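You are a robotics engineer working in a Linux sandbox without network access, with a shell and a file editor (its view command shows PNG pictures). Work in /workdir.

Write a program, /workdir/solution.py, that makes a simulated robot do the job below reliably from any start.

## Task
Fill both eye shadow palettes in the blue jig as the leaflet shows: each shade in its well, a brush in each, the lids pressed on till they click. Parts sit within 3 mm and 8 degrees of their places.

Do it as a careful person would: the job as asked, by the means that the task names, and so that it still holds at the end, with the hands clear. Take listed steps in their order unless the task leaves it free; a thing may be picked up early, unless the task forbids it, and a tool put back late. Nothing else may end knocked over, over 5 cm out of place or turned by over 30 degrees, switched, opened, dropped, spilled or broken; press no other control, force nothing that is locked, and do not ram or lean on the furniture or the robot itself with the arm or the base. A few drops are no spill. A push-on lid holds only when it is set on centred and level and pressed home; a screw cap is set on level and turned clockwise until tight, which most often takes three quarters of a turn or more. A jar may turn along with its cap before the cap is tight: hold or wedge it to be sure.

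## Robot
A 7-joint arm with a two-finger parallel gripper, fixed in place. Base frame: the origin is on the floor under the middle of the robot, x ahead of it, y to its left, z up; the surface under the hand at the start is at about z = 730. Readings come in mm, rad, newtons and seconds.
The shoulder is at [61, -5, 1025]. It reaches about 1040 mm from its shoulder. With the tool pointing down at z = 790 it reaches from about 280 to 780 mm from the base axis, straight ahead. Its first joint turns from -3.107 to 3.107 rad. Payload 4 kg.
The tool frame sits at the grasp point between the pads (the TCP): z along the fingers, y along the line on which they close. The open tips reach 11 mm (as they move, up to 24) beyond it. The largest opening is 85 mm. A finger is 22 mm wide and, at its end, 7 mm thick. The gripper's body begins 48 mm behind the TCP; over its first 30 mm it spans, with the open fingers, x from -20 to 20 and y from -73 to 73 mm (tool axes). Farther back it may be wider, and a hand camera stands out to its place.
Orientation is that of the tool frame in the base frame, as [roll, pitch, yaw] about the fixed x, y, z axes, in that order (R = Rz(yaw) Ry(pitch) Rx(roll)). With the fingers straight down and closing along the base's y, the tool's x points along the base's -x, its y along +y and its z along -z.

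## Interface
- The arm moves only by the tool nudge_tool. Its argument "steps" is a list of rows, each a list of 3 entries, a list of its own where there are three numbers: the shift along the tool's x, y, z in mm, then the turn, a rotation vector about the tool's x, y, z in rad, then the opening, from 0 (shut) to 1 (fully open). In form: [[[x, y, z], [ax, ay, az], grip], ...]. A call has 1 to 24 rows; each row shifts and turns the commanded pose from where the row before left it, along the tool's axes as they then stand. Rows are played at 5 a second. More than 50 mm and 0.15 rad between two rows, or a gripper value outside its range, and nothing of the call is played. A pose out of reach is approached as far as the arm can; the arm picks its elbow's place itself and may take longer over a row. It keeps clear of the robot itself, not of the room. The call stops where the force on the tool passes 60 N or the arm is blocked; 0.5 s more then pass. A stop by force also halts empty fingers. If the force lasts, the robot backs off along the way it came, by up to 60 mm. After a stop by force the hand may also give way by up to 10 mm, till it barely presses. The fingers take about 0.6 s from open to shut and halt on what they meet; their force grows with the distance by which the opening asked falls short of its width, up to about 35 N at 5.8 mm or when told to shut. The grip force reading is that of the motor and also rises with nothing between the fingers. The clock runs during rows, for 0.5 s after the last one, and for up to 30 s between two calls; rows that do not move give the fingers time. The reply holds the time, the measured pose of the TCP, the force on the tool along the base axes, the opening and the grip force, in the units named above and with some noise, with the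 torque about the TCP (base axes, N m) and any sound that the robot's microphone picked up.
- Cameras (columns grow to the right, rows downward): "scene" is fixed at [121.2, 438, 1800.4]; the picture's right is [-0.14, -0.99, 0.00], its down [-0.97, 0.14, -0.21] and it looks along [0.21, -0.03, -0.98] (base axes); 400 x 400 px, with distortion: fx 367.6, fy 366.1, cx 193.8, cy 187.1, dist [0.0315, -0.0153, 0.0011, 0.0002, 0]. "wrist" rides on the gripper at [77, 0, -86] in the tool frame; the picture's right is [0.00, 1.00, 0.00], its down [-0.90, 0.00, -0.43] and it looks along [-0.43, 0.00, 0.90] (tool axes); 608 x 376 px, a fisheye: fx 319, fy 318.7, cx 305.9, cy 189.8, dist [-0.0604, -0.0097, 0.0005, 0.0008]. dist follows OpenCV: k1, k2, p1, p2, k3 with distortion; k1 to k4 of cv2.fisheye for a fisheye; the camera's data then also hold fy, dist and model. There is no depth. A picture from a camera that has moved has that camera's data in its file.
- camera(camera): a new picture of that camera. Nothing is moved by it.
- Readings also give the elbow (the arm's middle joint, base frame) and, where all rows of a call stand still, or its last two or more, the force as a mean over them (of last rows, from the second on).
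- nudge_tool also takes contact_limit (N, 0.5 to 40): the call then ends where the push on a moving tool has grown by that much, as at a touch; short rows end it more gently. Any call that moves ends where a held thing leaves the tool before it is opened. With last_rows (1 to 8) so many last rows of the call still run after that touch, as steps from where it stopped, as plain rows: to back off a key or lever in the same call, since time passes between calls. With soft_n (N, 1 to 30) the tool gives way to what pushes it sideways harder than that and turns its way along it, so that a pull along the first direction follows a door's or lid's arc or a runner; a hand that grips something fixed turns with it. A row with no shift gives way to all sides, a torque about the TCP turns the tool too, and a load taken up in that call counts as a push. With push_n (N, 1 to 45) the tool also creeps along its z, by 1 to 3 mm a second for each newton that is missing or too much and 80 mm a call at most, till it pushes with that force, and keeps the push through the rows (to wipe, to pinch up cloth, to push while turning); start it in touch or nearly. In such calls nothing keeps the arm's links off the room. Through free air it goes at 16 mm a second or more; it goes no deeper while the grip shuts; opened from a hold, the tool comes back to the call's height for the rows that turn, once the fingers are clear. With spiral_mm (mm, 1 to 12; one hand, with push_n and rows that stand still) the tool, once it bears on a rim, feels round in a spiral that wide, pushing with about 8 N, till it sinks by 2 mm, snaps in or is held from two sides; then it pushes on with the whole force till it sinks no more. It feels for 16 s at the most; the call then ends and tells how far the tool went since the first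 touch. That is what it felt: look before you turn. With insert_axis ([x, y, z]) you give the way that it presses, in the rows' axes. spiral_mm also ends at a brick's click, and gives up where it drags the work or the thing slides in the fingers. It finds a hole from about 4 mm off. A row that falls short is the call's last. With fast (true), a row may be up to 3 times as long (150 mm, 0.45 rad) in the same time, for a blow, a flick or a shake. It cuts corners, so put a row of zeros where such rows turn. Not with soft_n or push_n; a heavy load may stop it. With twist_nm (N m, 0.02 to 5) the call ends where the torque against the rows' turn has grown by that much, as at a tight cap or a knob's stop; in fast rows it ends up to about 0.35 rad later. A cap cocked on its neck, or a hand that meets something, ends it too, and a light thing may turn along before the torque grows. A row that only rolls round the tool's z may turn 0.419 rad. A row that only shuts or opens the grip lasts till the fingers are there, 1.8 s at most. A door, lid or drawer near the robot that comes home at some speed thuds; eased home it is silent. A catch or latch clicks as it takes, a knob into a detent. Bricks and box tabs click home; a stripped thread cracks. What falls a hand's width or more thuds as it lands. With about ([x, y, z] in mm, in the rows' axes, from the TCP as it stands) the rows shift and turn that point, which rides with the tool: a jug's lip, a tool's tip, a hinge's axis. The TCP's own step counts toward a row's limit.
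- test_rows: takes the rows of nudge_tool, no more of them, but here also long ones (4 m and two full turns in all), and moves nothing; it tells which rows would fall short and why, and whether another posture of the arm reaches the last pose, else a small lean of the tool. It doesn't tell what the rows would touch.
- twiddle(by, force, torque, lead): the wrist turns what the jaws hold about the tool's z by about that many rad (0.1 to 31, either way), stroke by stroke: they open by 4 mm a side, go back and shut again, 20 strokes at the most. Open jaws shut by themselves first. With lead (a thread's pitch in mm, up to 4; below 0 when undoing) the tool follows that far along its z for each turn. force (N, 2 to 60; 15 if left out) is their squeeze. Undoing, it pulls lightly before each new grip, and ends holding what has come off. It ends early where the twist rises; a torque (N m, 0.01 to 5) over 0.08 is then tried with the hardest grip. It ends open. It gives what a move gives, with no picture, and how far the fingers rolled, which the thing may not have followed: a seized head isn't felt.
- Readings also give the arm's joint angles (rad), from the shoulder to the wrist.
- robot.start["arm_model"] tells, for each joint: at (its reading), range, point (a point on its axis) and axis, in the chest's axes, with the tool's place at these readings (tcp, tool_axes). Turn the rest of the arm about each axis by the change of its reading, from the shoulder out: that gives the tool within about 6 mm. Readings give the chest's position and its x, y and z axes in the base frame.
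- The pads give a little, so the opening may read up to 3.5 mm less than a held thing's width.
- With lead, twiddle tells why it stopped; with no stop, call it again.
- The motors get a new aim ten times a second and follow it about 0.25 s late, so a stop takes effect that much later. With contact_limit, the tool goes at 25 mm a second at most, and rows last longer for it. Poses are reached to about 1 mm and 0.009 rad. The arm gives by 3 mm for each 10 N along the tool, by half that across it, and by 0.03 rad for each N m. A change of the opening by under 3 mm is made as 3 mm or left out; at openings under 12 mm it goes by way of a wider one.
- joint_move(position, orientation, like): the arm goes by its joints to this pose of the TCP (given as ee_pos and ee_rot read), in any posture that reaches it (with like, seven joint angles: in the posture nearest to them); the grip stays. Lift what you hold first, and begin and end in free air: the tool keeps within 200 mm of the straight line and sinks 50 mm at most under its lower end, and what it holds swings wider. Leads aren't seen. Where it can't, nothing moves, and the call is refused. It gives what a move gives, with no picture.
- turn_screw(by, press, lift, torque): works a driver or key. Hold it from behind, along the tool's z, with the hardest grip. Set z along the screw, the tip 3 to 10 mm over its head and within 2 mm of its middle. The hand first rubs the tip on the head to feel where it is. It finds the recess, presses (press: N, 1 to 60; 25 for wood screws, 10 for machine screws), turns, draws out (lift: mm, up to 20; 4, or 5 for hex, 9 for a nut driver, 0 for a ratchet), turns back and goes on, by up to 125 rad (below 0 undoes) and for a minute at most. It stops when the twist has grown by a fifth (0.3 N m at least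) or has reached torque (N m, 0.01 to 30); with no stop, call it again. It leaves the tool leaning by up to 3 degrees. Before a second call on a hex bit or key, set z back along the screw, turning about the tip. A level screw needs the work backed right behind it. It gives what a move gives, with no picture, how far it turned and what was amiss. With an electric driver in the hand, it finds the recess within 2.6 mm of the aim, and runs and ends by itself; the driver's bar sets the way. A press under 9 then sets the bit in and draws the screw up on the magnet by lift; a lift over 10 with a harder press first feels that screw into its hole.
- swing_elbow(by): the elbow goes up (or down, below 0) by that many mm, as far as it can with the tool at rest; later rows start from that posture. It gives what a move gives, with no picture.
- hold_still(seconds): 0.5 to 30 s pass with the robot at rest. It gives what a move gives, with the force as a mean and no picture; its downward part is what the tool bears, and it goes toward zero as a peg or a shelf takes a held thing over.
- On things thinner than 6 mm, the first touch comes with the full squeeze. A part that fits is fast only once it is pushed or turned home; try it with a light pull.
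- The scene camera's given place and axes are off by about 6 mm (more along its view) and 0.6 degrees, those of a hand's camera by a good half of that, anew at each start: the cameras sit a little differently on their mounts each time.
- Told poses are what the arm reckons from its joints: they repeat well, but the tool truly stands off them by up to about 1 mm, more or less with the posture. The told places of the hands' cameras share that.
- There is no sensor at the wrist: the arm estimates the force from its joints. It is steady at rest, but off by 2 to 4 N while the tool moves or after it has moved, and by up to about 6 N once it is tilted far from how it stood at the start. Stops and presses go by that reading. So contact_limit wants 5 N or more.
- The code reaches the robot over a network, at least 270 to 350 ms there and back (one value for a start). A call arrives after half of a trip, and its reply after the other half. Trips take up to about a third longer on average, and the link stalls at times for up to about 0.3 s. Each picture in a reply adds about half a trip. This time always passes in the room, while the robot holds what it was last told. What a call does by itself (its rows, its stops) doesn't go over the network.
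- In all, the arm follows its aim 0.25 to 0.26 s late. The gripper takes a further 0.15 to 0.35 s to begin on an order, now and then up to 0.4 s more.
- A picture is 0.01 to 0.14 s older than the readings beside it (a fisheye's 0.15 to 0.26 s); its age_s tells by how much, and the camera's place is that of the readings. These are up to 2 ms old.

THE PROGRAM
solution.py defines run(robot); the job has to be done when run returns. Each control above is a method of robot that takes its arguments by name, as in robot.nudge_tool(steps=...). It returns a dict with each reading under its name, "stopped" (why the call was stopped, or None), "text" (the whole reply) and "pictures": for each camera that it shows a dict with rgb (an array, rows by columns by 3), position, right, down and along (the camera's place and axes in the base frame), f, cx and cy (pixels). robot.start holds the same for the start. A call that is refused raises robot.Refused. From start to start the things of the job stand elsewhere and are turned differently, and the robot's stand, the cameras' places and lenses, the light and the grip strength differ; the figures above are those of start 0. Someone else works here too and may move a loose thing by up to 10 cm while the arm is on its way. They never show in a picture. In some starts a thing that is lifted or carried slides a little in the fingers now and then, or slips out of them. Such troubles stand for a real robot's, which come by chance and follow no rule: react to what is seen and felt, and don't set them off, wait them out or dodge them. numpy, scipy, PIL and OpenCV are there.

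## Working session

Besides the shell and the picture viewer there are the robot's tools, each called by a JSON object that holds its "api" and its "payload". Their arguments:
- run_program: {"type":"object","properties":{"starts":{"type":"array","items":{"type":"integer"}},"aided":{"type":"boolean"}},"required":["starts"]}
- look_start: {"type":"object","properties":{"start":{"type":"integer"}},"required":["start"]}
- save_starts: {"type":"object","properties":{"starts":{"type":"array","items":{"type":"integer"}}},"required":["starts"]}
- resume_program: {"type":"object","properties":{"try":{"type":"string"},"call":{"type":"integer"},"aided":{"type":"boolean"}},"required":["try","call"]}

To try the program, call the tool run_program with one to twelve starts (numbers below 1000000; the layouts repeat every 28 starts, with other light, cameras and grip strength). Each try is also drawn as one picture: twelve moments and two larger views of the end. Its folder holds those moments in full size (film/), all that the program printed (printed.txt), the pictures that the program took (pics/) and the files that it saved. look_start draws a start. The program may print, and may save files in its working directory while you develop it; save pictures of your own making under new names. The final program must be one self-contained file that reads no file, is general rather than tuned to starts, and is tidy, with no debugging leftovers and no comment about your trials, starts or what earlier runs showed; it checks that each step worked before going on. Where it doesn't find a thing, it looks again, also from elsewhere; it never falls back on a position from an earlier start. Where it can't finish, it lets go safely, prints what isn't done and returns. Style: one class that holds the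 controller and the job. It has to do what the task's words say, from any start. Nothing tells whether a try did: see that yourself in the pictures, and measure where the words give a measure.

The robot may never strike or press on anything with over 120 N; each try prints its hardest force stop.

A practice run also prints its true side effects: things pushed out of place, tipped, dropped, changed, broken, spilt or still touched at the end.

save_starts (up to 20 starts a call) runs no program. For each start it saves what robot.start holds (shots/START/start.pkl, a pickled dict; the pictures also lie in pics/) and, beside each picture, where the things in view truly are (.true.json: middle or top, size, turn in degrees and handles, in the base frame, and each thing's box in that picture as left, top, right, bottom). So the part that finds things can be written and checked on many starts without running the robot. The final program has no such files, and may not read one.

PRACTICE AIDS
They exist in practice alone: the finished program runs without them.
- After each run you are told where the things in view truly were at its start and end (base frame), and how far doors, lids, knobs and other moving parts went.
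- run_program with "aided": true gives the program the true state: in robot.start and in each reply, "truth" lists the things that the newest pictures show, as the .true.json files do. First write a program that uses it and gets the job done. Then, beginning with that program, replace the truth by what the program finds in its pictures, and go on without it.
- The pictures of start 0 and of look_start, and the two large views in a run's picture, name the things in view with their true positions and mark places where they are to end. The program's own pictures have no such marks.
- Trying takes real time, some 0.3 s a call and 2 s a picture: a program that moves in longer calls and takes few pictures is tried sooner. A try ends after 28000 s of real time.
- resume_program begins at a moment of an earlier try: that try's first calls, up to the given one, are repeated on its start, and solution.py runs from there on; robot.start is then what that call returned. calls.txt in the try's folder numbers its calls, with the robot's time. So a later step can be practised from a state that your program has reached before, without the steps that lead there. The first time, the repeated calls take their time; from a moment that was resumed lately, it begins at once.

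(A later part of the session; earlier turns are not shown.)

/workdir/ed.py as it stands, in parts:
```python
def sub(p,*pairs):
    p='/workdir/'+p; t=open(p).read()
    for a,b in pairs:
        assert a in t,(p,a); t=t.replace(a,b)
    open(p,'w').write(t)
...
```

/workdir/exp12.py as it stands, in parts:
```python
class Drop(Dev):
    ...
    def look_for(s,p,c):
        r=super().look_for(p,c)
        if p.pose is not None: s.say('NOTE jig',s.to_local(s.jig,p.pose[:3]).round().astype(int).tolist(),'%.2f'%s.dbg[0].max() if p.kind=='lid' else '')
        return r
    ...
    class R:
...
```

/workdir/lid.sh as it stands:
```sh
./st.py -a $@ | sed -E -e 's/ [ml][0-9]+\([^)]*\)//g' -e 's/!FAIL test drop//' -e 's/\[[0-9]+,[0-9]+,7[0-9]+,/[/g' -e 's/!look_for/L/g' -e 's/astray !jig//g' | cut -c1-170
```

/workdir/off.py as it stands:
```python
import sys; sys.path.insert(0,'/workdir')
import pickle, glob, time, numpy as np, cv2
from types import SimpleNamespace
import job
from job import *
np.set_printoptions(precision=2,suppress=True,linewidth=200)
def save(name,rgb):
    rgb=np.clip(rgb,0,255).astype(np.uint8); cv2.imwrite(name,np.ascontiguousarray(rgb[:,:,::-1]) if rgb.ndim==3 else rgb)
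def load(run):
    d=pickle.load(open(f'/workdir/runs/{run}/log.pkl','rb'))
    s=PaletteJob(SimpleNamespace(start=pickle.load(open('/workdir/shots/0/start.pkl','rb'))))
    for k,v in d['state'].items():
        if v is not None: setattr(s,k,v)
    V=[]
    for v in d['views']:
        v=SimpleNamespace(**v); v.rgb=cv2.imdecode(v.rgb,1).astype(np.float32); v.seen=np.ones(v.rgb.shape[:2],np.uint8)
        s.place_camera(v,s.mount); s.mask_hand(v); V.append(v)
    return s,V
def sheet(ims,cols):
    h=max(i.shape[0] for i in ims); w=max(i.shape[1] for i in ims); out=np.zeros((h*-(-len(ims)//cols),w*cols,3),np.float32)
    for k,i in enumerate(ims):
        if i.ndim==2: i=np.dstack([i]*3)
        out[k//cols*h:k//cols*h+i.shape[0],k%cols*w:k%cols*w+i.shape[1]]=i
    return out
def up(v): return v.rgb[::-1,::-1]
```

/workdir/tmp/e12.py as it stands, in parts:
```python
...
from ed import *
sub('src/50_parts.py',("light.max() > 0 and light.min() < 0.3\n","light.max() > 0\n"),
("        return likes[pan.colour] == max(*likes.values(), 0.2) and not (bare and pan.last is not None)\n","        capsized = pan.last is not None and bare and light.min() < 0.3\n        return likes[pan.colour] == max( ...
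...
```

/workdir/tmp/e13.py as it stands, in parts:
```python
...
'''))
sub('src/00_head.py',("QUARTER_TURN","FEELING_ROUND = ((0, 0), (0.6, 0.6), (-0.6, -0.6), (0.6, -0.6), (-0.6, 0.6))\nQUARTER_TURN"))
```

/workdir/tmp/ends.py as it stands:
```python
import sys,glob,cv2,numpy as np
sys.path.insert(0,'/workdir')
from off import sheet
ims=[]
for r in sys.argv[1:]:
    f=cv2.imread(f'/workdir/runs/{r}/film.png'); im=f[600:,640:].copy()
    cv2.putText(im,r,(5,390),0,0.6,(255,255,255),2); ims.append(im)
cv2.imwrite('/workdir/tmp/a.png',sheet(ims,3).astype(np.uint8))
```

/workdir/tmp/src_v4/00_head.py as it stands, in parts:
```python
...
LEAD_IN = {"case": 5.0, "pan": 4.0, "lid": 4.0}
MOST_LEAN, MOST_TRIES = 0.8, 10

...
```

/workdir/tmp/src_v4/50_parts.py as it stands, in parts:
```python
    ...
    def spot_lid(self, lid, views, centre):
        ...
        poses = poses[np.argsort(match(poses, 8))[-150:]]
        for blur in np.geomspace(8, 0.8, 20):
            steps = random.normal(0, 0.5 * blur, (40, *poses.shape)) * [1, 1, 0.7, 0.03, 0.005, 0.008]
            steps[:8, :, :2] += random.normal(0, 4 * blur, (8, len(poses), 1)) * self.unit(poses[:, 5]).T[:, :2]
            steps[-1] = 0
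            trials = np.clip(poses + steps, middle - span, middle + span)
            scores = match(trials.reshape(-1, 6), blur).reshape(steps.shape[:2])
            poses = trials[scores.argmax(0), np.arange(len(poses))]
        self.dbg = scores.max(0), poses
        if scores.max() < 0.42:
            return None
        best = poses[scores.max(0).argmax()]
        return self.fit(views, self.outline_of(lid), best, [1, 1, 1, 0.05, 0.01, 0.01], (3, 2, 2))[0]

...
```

```bash
cd /workdir && ./lid.sh 032_start21 | head -50; python3 tmp/ends.py 032_start21
```

```text
== 032_start21
lid blackC   l-0.40R !FAIL it is not in the fingers
lid blackC   L 3 [0,0,-50] !jig [-242,106,0] 0.84 l-0.48R T8.0
lid blackC   !DROP [24.0,25.0] 
lid blackC   L 13 [18,3,-49]  [43,27,16] 0.80 l0.00R T10.2
lid blackC  
brush blackC L 18 [0,-1,315]  [3,30,13] l0.00R T7.0 !FAIL it is not in the fingers
brush blackC L 21 [0,-1,315]  [2,31,13] l0.00R T7.5 !FAIL it is not in the fingers
brush blackC L 24 [0,0,315]  [1,30,13]
lid blackC   !DROP [9.0,42.0] 
lid blackC   L 31 [11,-2,-44]  [-3,44,17] 0.57 L 34 [11,-2,-43]  [-3,43,17] 0.74 l0.00R T7.5
lid blackC   !DROP [0.0,51.0] 
lid blackC   L 41 [4,0,-49]  [-4,49,16] 0.59 L 44 [3,0,-49]  [-4,49,17] 0.70 l0.00R T10.9
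lid blackC   !DROP [-36.0,24.0] 
lid blackC   L 51 [19,0,-50]  [-32,18,14] 0.74 l0.00R !FAIL it is not in the fingers
lid blackC   L 54 [17,0,-49]  [-33,17,14] 0.68 l0.24R T9.9
lid blackC  
brush blackC L 59 [0,1,314]  [-4,30,13] l0.00R T7.8 !FAIL it is not in the fingers
brush blackC L 62 [0,1,315]  [-4,31,14] l0.00R T8.2 !FAIL it is not in the fingers
brush blackC L 65 [0,1,315]  [-4,31,13] l0.00R T8.3 !FAIL it is not in the fingers
brush blackC L 68 [0,1,315]  [-3,30,14] l0.00R T9.1
brush blackC b74(-1.7,-0.2,0.0 t0,0 s0.94)
lid blackC   !DROP [-59.0,64.0] 
lid blackC   L 79 [-14,-5,-43]  [-76,65,13] 0.66 L 82 [-14,-4,-43]  [-76,65,13] 0.78 l0.00R !FAIL it is not in the fingers
lid blackC   L 85 [-22,0,-39]  [-73,78,10] 0.87 l0.08R !FAIL it is not in the fingers
lid blackC   L 88 [-24,0,-40]  [-74,82,11] 0.85 l0.24R !FAIL it is not in the fingers
lid blackC   L 91 [-24,0,-42]  [-74,85,10] 0.85 l0.24R !FAIL it is not in the fingers
lid blackC   L 94 [-24,0,-43]  [-75,89,10] 0.88 l0.24R !FAIL it is not in the fingers
lid blackC   L 97 [-19,0,-45]  [-75,95,8] 0.89 l0.24R !FAIL it is not in the fingers
lid blackC   L 100 [-15,0,-47]  [-76,106,6] 0.90 l0.24R !FAIL a move was stopped (the arm fell short) T13.9
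lid blackC   T5.1 b108(0.1,-0.2,0.0 t0,0 s1.00) T6.8 !click True
lid whiteC   !DROP [-16.0,-55.0] 
lid whiteC   L 113 [14,1,-46]  [4,-59,17] 0.61 l0.00R T10.0
lid whiteC   !DROP [-71.0,-12.0] 
lid whiteC   L 120 [-11,-3,-39]  [-63,-27,13] 0.75 l0.00R T8.2
lid whiteC   !DROP [3.0,-35.0] 
lid whiteC   L 127 [-6,-2,-42]  [-6,-38,16] 0.69 L 130 [-6,-1,-41]  [-6,-38,16] 0.81 l0.00R T8.7
lid whiteC   !DROP [-27.0,-45.0] 
lid whiteC   L 137 [3,-3,-45]  [-38,-45,15] 0.59 L 140 [-2,-3,-45]  [-38,-45,13] 0.69 l0.00R T6.6
lid whiteC   !DROP [-4.0,-46.0] 
lid whiteC   L 147 [7,3,-51]  [54,-47,16] 0.75 l0.00R T9.2
lid whiteC   T4.8 b155(0.3,0.7,0.0 t0,0 s1.00) T6.8 !click True
```

View /workdir/runs/032_start21/film.png

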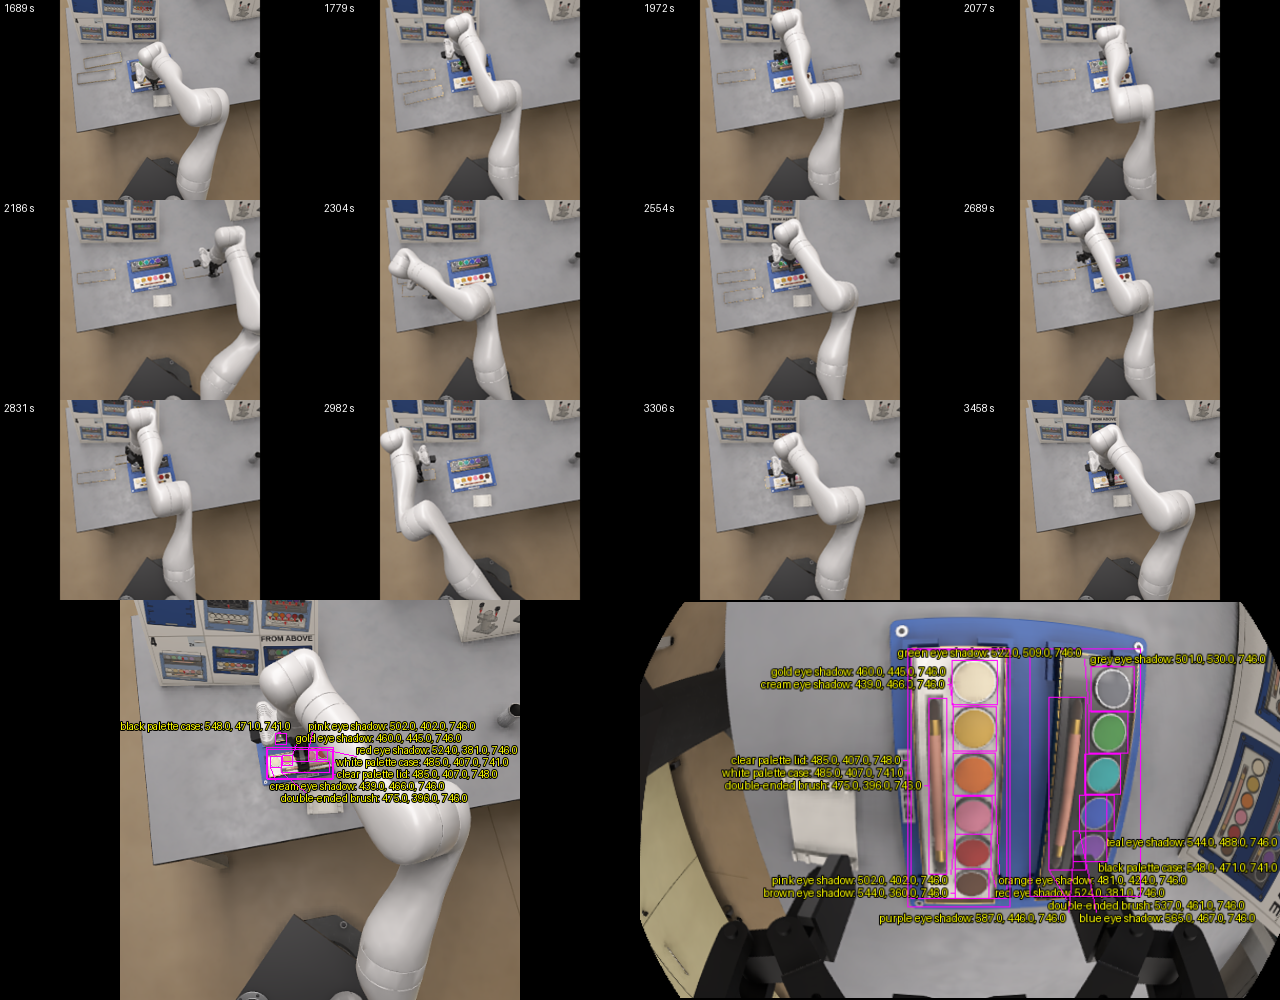

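```bash
cd /workdir && python3 - <<'E'
import pickle,numpy as np
d=pickle.load(open('runs/032_start21/log.pkl','rb'))
print(d['views'][18]['truth'][0])
for i in (5,16,17,18,21,24,57,59,62,65,68,74,156,157):
    if i>=len(d['views']): continue
    v=d['views'][i]; t=v['truth']
    g=lambda x:np.array([x[k] for k in x if k.startswith('middle')][0],float)
    c=[x for x in t if 'black palette' in x['name']]
    if not c: print(i,'no case'); continue
    c=g(c[0]); a=d['state']['jig'][5]; R=np.array([[np.cos(a),np.sin(a),0],[-np.sin(a),np.cos(a),0],[0,0,1]])
    print(i,v['tag'][:22],[np.round(R@(g(x)-c),1).tolist() for x in t if x['name'].startswith('double')],np.round(R@(c-d['state']['jig'][:3]),1))
E
grep -n -A8 "LOOK 15[67] " runs/032_start21/trace.txt | grep -v "  mv" | cut -c1-150
```

```text
{'name': 'white palette case', 'centre': [484.0, 406.0, 741.0], 'size': [192.0, 56.0, 10.0], 'yaw': -45.0, 'tilt': 0, 'foot_top_z': [736.0, 746.0]}
1056:LOOK 156 look_from<<genexpr><check_lids
1057-  fit [156] lid [547.54, 470.86, 742.64] [0.0, 0.0, 315.01] moved [-0.78, 0.08, 0.0] share 0.95
1059:LOOK 157 look_from<<genexpr><check_lids
1060-  fit [157] lid [484.64, 406.57, 742.64] [0.0, 0.0, 314.91] moved [0.03, 0.69, 0.0] share 1.0Traceback (most recent call last):
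  File "<stdin>", line 10, in <module>
  File "<stdin>", line 7, in <lambda>
IndexError: list index out of range
```

```bash
cd /workdir && python3 - <<'E'
import pickle,numpy as np
d=pickle.load(open('runs/032_start21/log.pkl','rb'))
for i in (5,6,16,17,18,21,24,57,59,62,65,68,74,156,157):
    v=d['views'][i]; t=v['truth']
    g=lambda x:np.array(x['centre'],float)
    c=[x for x in t if 'black palette' in x['name']]
    if not c: print(i,'no case'); continue
    c=g(c[0]); a=d['state']['jig'][5]; R=np.array([[np.cos(a),np.sin(a),0],[-np.sin(a),np.cos(a),0],[0,0,1]])
    print(i,v['tag'][:22],[(np.round(R@(g(x)-c),1).tolist(),x['tilt']) for x in t if x['name'].startswith('double')][-1:],np.round(R@(c-d['state']['jig'][:3]),1))
E
grep -A12 "LOOK 1[67] \|LOOK 5[78] " runs/032_start21/trace.txt | grep  "brush" | cut -c1-150
```

```text
5 look_round<look_for<lo [([0.8, -105.4, 5.0], 114)] [-0.9 45.5 10.4]
6 look_from<check_fillin [([0.8, -105.4, 5.0], 114)] [-0.9 45.5 10.4]
16 look_from<check_fillin [([0.8, -105.4, 5.0], 114)] [-0.9 45.5 10.4]
17 look_from<check_fillin [([0.8, -105.4, 5.0], 114)] [-0.9 45.5 10.4]
18 look_round<look_for<lo [([0.8, -105.4, 5.0], 114)] [-0.9 45.5 10.4]
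21 look_round<look_for<lo [([0.8, -105.4, 5.0], 114)] [-0.9 45.5 10.4]
24 look_round<look_for<lo [([0.8, -105.4, 5.0], 114)] [-0.9 45.5 10.4]
57 look_from<check_fillin [([0.8, -105.4, 5.0], 114)] [-0.9 45.5 10.4]
59 look_round<look_for<lo [([0.8, -105.4, 5.0], 114)] [-0.9 45.5 10.4]
62 look_round<look_for<lo [([0.8, -105.4, 5.0], 114)] [-0.9 45.5 10.4]
65 look_round<look_for<lo [([0.8, -105.4, 5.0], 114)] [-0.9 45.5 10.4]
68 look_round<look_for<lo [([0.8, -105.4, 5.0], 114)] [-0.9 45.5 10.4]
74 bring<bring<run [([0.1, -104.7, 5.0], 114)] [-0.2 44.8 10.4]
156 look_from<<genexpr><ch [([1.5, -104.7, 5.0], 124)] [-0.9 45.5 10.4]
157 look_from<<genexpr><ch [([1.5, -104.7, 5.0], 124)] [-0.9 45.5 10.4]
  fit [16] brush [539.32, 458.33, 743.14] [0.0, 0.0, 314.77] moved [1.68, -1.77, 0.0] share 0.85
  fit [17] brush [540.49, 457.3, 743.14] [0.0, 0.0, 314.75] moved [2.85, -2.81, 0.0] share 0.94
BRING brush of the black case
  fit [57] brush [535.09, 462.27, 743.14] [0.0, 0.0, 314.42] moved [-2.55, 2.17, 0.0] share 0.94
  fit [58] brush [535.31, 462.43, 743.14] [0.0, 0.0, 314.46] moved [-2.33, 2.32, 0.0] share 0.95
BRING brush of the black case
```

```bash
cd /workdir && python3 - <<'E'
import pickle,numpy as np
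d=pickle.load(open('runs/032_start21/log.pkl','rb'))
for i in (6,16,18,21,24,57,59,62,65,68,74,156):
    v=d['views'][i]; t=v['truth']
    g=lambda x:np.array(x['centre'],float)
    c=[x for x in t if 'black palette' in x['name']]
    c=g(c[0]); a=d['state']['jig'][5]; R=np.array([[np.cos(a),np.sin(a),0],[-np.sin(a),np.cos(a),0],[0,0,1]])
    print(i,v['tag'][:22],[(np.round(R@(g(x)-c),1).tolist(),x['foot_top_z']) for x in t if x['name'].startswith('double')][:1])
E
```

```text
6 look_from<check_fillin [([0.7, -14.8, 5.0], [741.0, 751.0])]
16 look_from<check_fillin [([3.5, -14.8, 6.0], [742.0, 752.0])]
18 look_round<look_for<lo [([3.5, -14.8, 6.0], [742.0, 752.0])]
21 look_round<look_for<lo [([2.8, -14.1, 6.0], [741.0, 753.0])]
24 look_round<look_for<lo [([1.4, -15.6, 5.0], [740.0, 751.0])]
57 look_from<check_fillin [([-3.5, -14.9, 6.0], [741.0, 753.0])]
59 look_round<look_for<lo [([-3.5, -14.9, 6.0], [741.0, 753.0])]
62 look_round<look_for<lo [([-2.8, -14.1, 6.0], [740.0, 754.0])]
65 look_round<look_for<lo [([-2.8, -14.1, 6.0], [740.0, 753.0])]
68 look_round<look_for<lo [([-2.8, -15.6, 6.0], [741.0, 753.0])]
74 bring<bring<run [([-1.4, -15.6, 5.0], [741.0, 751.0])]
156 look_from<<genexpr><ch [([-0.7, -14.8, 5.0], [741.0, 751.0])]
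```

```bash
cd /workdir && python3 - <<'E'
import sys; sys.path.insert(0,'/workdir')
from ed import *
sub('src/50_parts.py',('        self.dbg = scores.max(0), poses\n',''))
sub('src/00_head.py',('MOST_LEAN, MOST_TRIES = 0.8, 10','MOST_LEAN, MOST_TRIES = 0.8, 12'))
sub('exp12.py',(",'%.2f'%s.dbg[0].max() if p.kind=='lid' else ''",""))
E
./build.sh; awk 'length>120' solution.py; grep -n "dbg\|pickle\|open(" solution.py; python3 -m pyflakes solution.py 2>&1 | head; ls shots | tr '\n' ' '; ls runs/026_start20 runs/026_start20/pics | head -20; cat tmp/ends.py
```

```text
python3.13: No module named pyflakes
0 1 10 11 12 13 14 15 16 17 18 19 2 3 4 5 6 7 8 9 runs/026_start20:
calls.txt
film
film.png
pics
printed.txt
solution.py

runs/026_start20/pics:
000_scene.json
000_scene.png
000_wrist.json
000_wrist.png
006_wrist.json
006_wrist.png
010_wrist.json
010_wrist.png
013_wrist.json
013_wrist.png
023_wrist.json
import sys,glob,cv2,numpy as np
sys.path.insert(0,'/workdir')
from off import sheet
ims=[]
for r in sys.argv[1:]:
    f=cv2.imread(f'/workdir/runs/{r}/film.png'); im=f[600:,640:].copy()
    cv2.putText(im,r,(5,390),0,0.6,(255,255,255),2); ims.append(im)
cv2.imwrite('/workdir/tmp/a.png',sheet(ims,3).astype(np.uint8))
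```

{"api": "save_starts", "payload": {"starts": [20,21,22,23,24,25,26,27]}}

```text
shots/20: start.pkl, pics/000_scene.true.json, pics/000_wrist.true.json
shots/21: start.pkl, pics/000_scene.true.json, pics/000_wrist.true.json
shots/22: start.pkl, pics/000_scene.true.json, pics/000_wrist.true.json
shots/23: start.pkl, pics/000_scene.true.json, pics/000_wrist.true.json
shots/24: start.pkl, pics/000_scene.true.json, pics/000_wrist.true.json
shots/25: start.pkl, pics/000_scene.true.json, pics/000_wrist.true.json
shots/26: start.pkl, pics/000_scene.true.json, pics/000_wrist.true.json
shots/27: start.pkl, pics/000_scene.true.json, pics/000_wrist.true.json
```

```bash
cd /workdir && cat > tmp/leaf.py <<'E'
# rectify the leaflet from the wrist pictures of earlier tries
import sys,glob,json,cv2,numpy as np
sys.path.insert(0,'/workdir')
from job import PaletteJob as P
print(json.load(open('runs/026_start20/pics/006_wrist.json')))
print(glob.glob('shots/20/**',recursive=True))
for f in glob.glob('shots/20/**/*.true.json',recursive=True): print([x for x in (lambda j: j if isinstance(j,list) else j['things'])(json.load(open(f))) if 'leaflet' in x['name']])
E
python3 tmp/leaf.py
```

```text
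{'position': [217.4, 369.1, 1065.5], 'right': [-0.6405, 0.7679, -0.0024], 'down': [0.6938, 0.5801, 0.4267], 'along': [0.3291, 0.2717, -0.9044], 'f': 319.0, 'cx': 305.9, 'cy': 189.8, 'fy': 318.7, 'dist': [-0.0604, -0.0097, 0.0005, 0.0008], 'model': 'fisheye', 'age_s': 0.232}
['shots/20/', 'shots/20/start.pkl', 'shots/20/pics', 'shots/20/pics/000_wrist.true.json', 'shots/20/pics/000_scene.png', 'shots/20/pics/000_wrist.json', 'shots/20/pics/000_scene.json', 'shots/20/pics/000_scene.true.json', 'shots/20/pics/000_wrist.png']
[]
[]
```

```bash
cd /workdir && python3 - <<'E'
import cv2,numpy as np
ims=[]
for k in list(range(20,28))+[0]:
    im=cv2.imread(f'shots/{k}/pics/000_scene.png'); cv2.putText(im,str(k),(5,20),0,.7,(0,255,255),2); ims.append(im)
cv2.imwrite('tmp/a.png',np.vstack([np.hstack(ims[i:i+3]) for i in (0,3,6)]))
E
```

```text
(no output)
```

View /workdir/tmp/a.png

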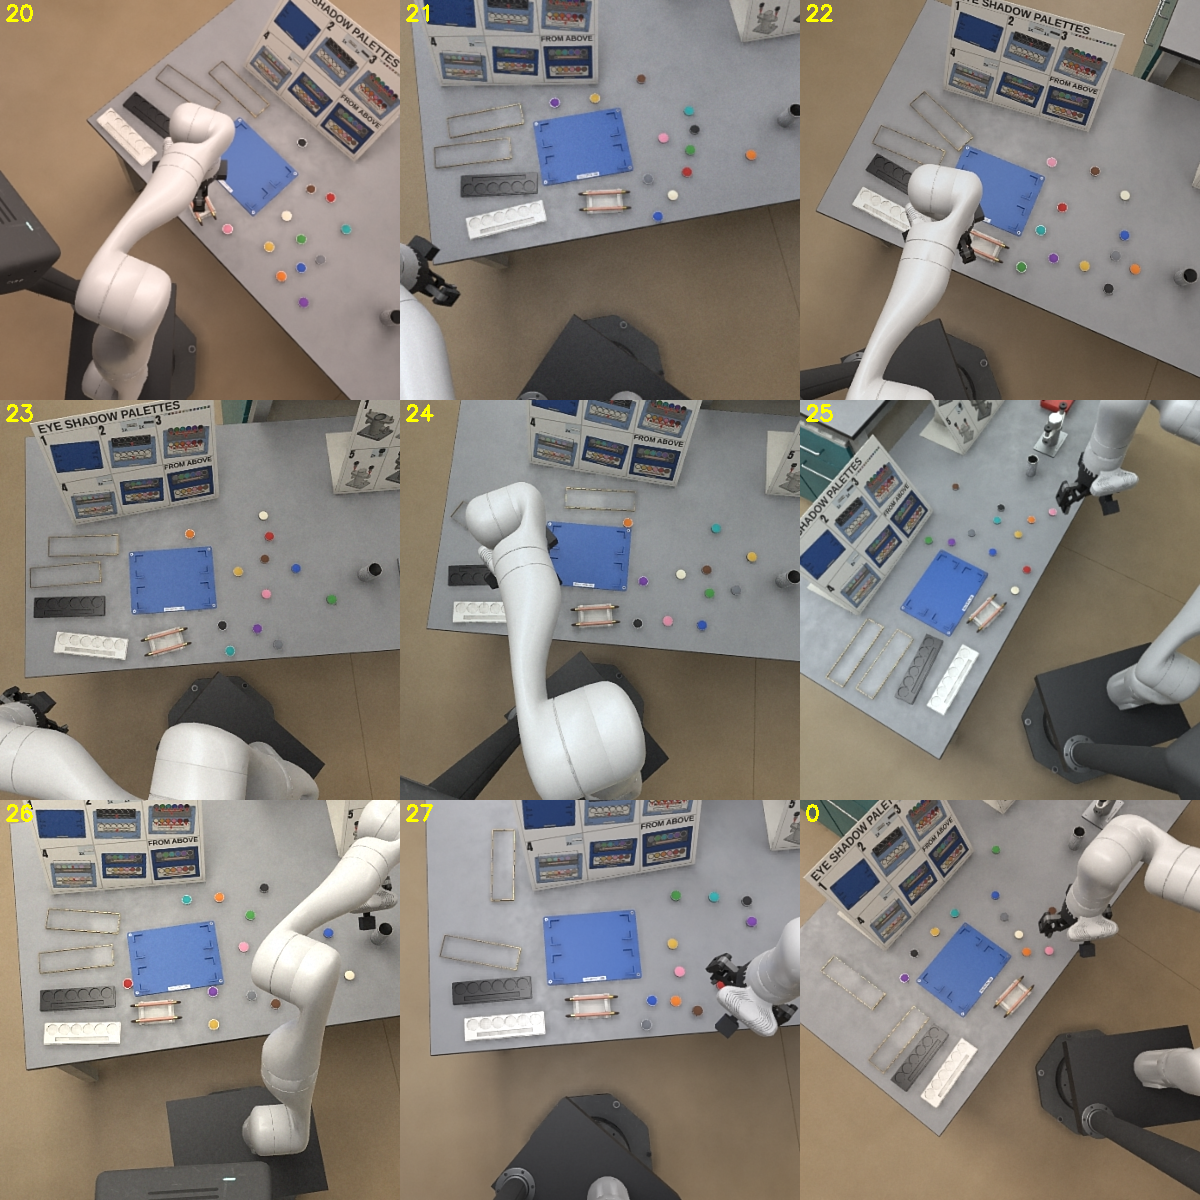

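```bash
cd /workdir && python3 - <<'E'
import cv2,numpy as np,glob,json
from scipy import ndimage
ims=[]
for k in range(20,28):
    best=None
    for f in sorted(glob.glob(f'runs/026_start{k}/pics/*_wrist.png'))[1:]:
        im=cv2.imread(f); b,g,r=im.astype(float).transpose(2,0,1)
        m=(b>1.9*r+5)&(b>1.4*g)&(b<105)&(b>35)
        m=ndimage.binary_opening(m,iterations=2)
        s=m.sum()
        if best is None or s>best[0]: best=(s,f,im)
    im=best[2].copy(); cv2.putText(im,best[1][9:],(5,20),0,.5,(0,255,255),1); ims.append(im)
cv2.imwrite('tmp/a.png',np.vstack([np.hstack(ims[i:i+2]) for i in (0,2,4,6)]))
E
```

```text
(no output)
```

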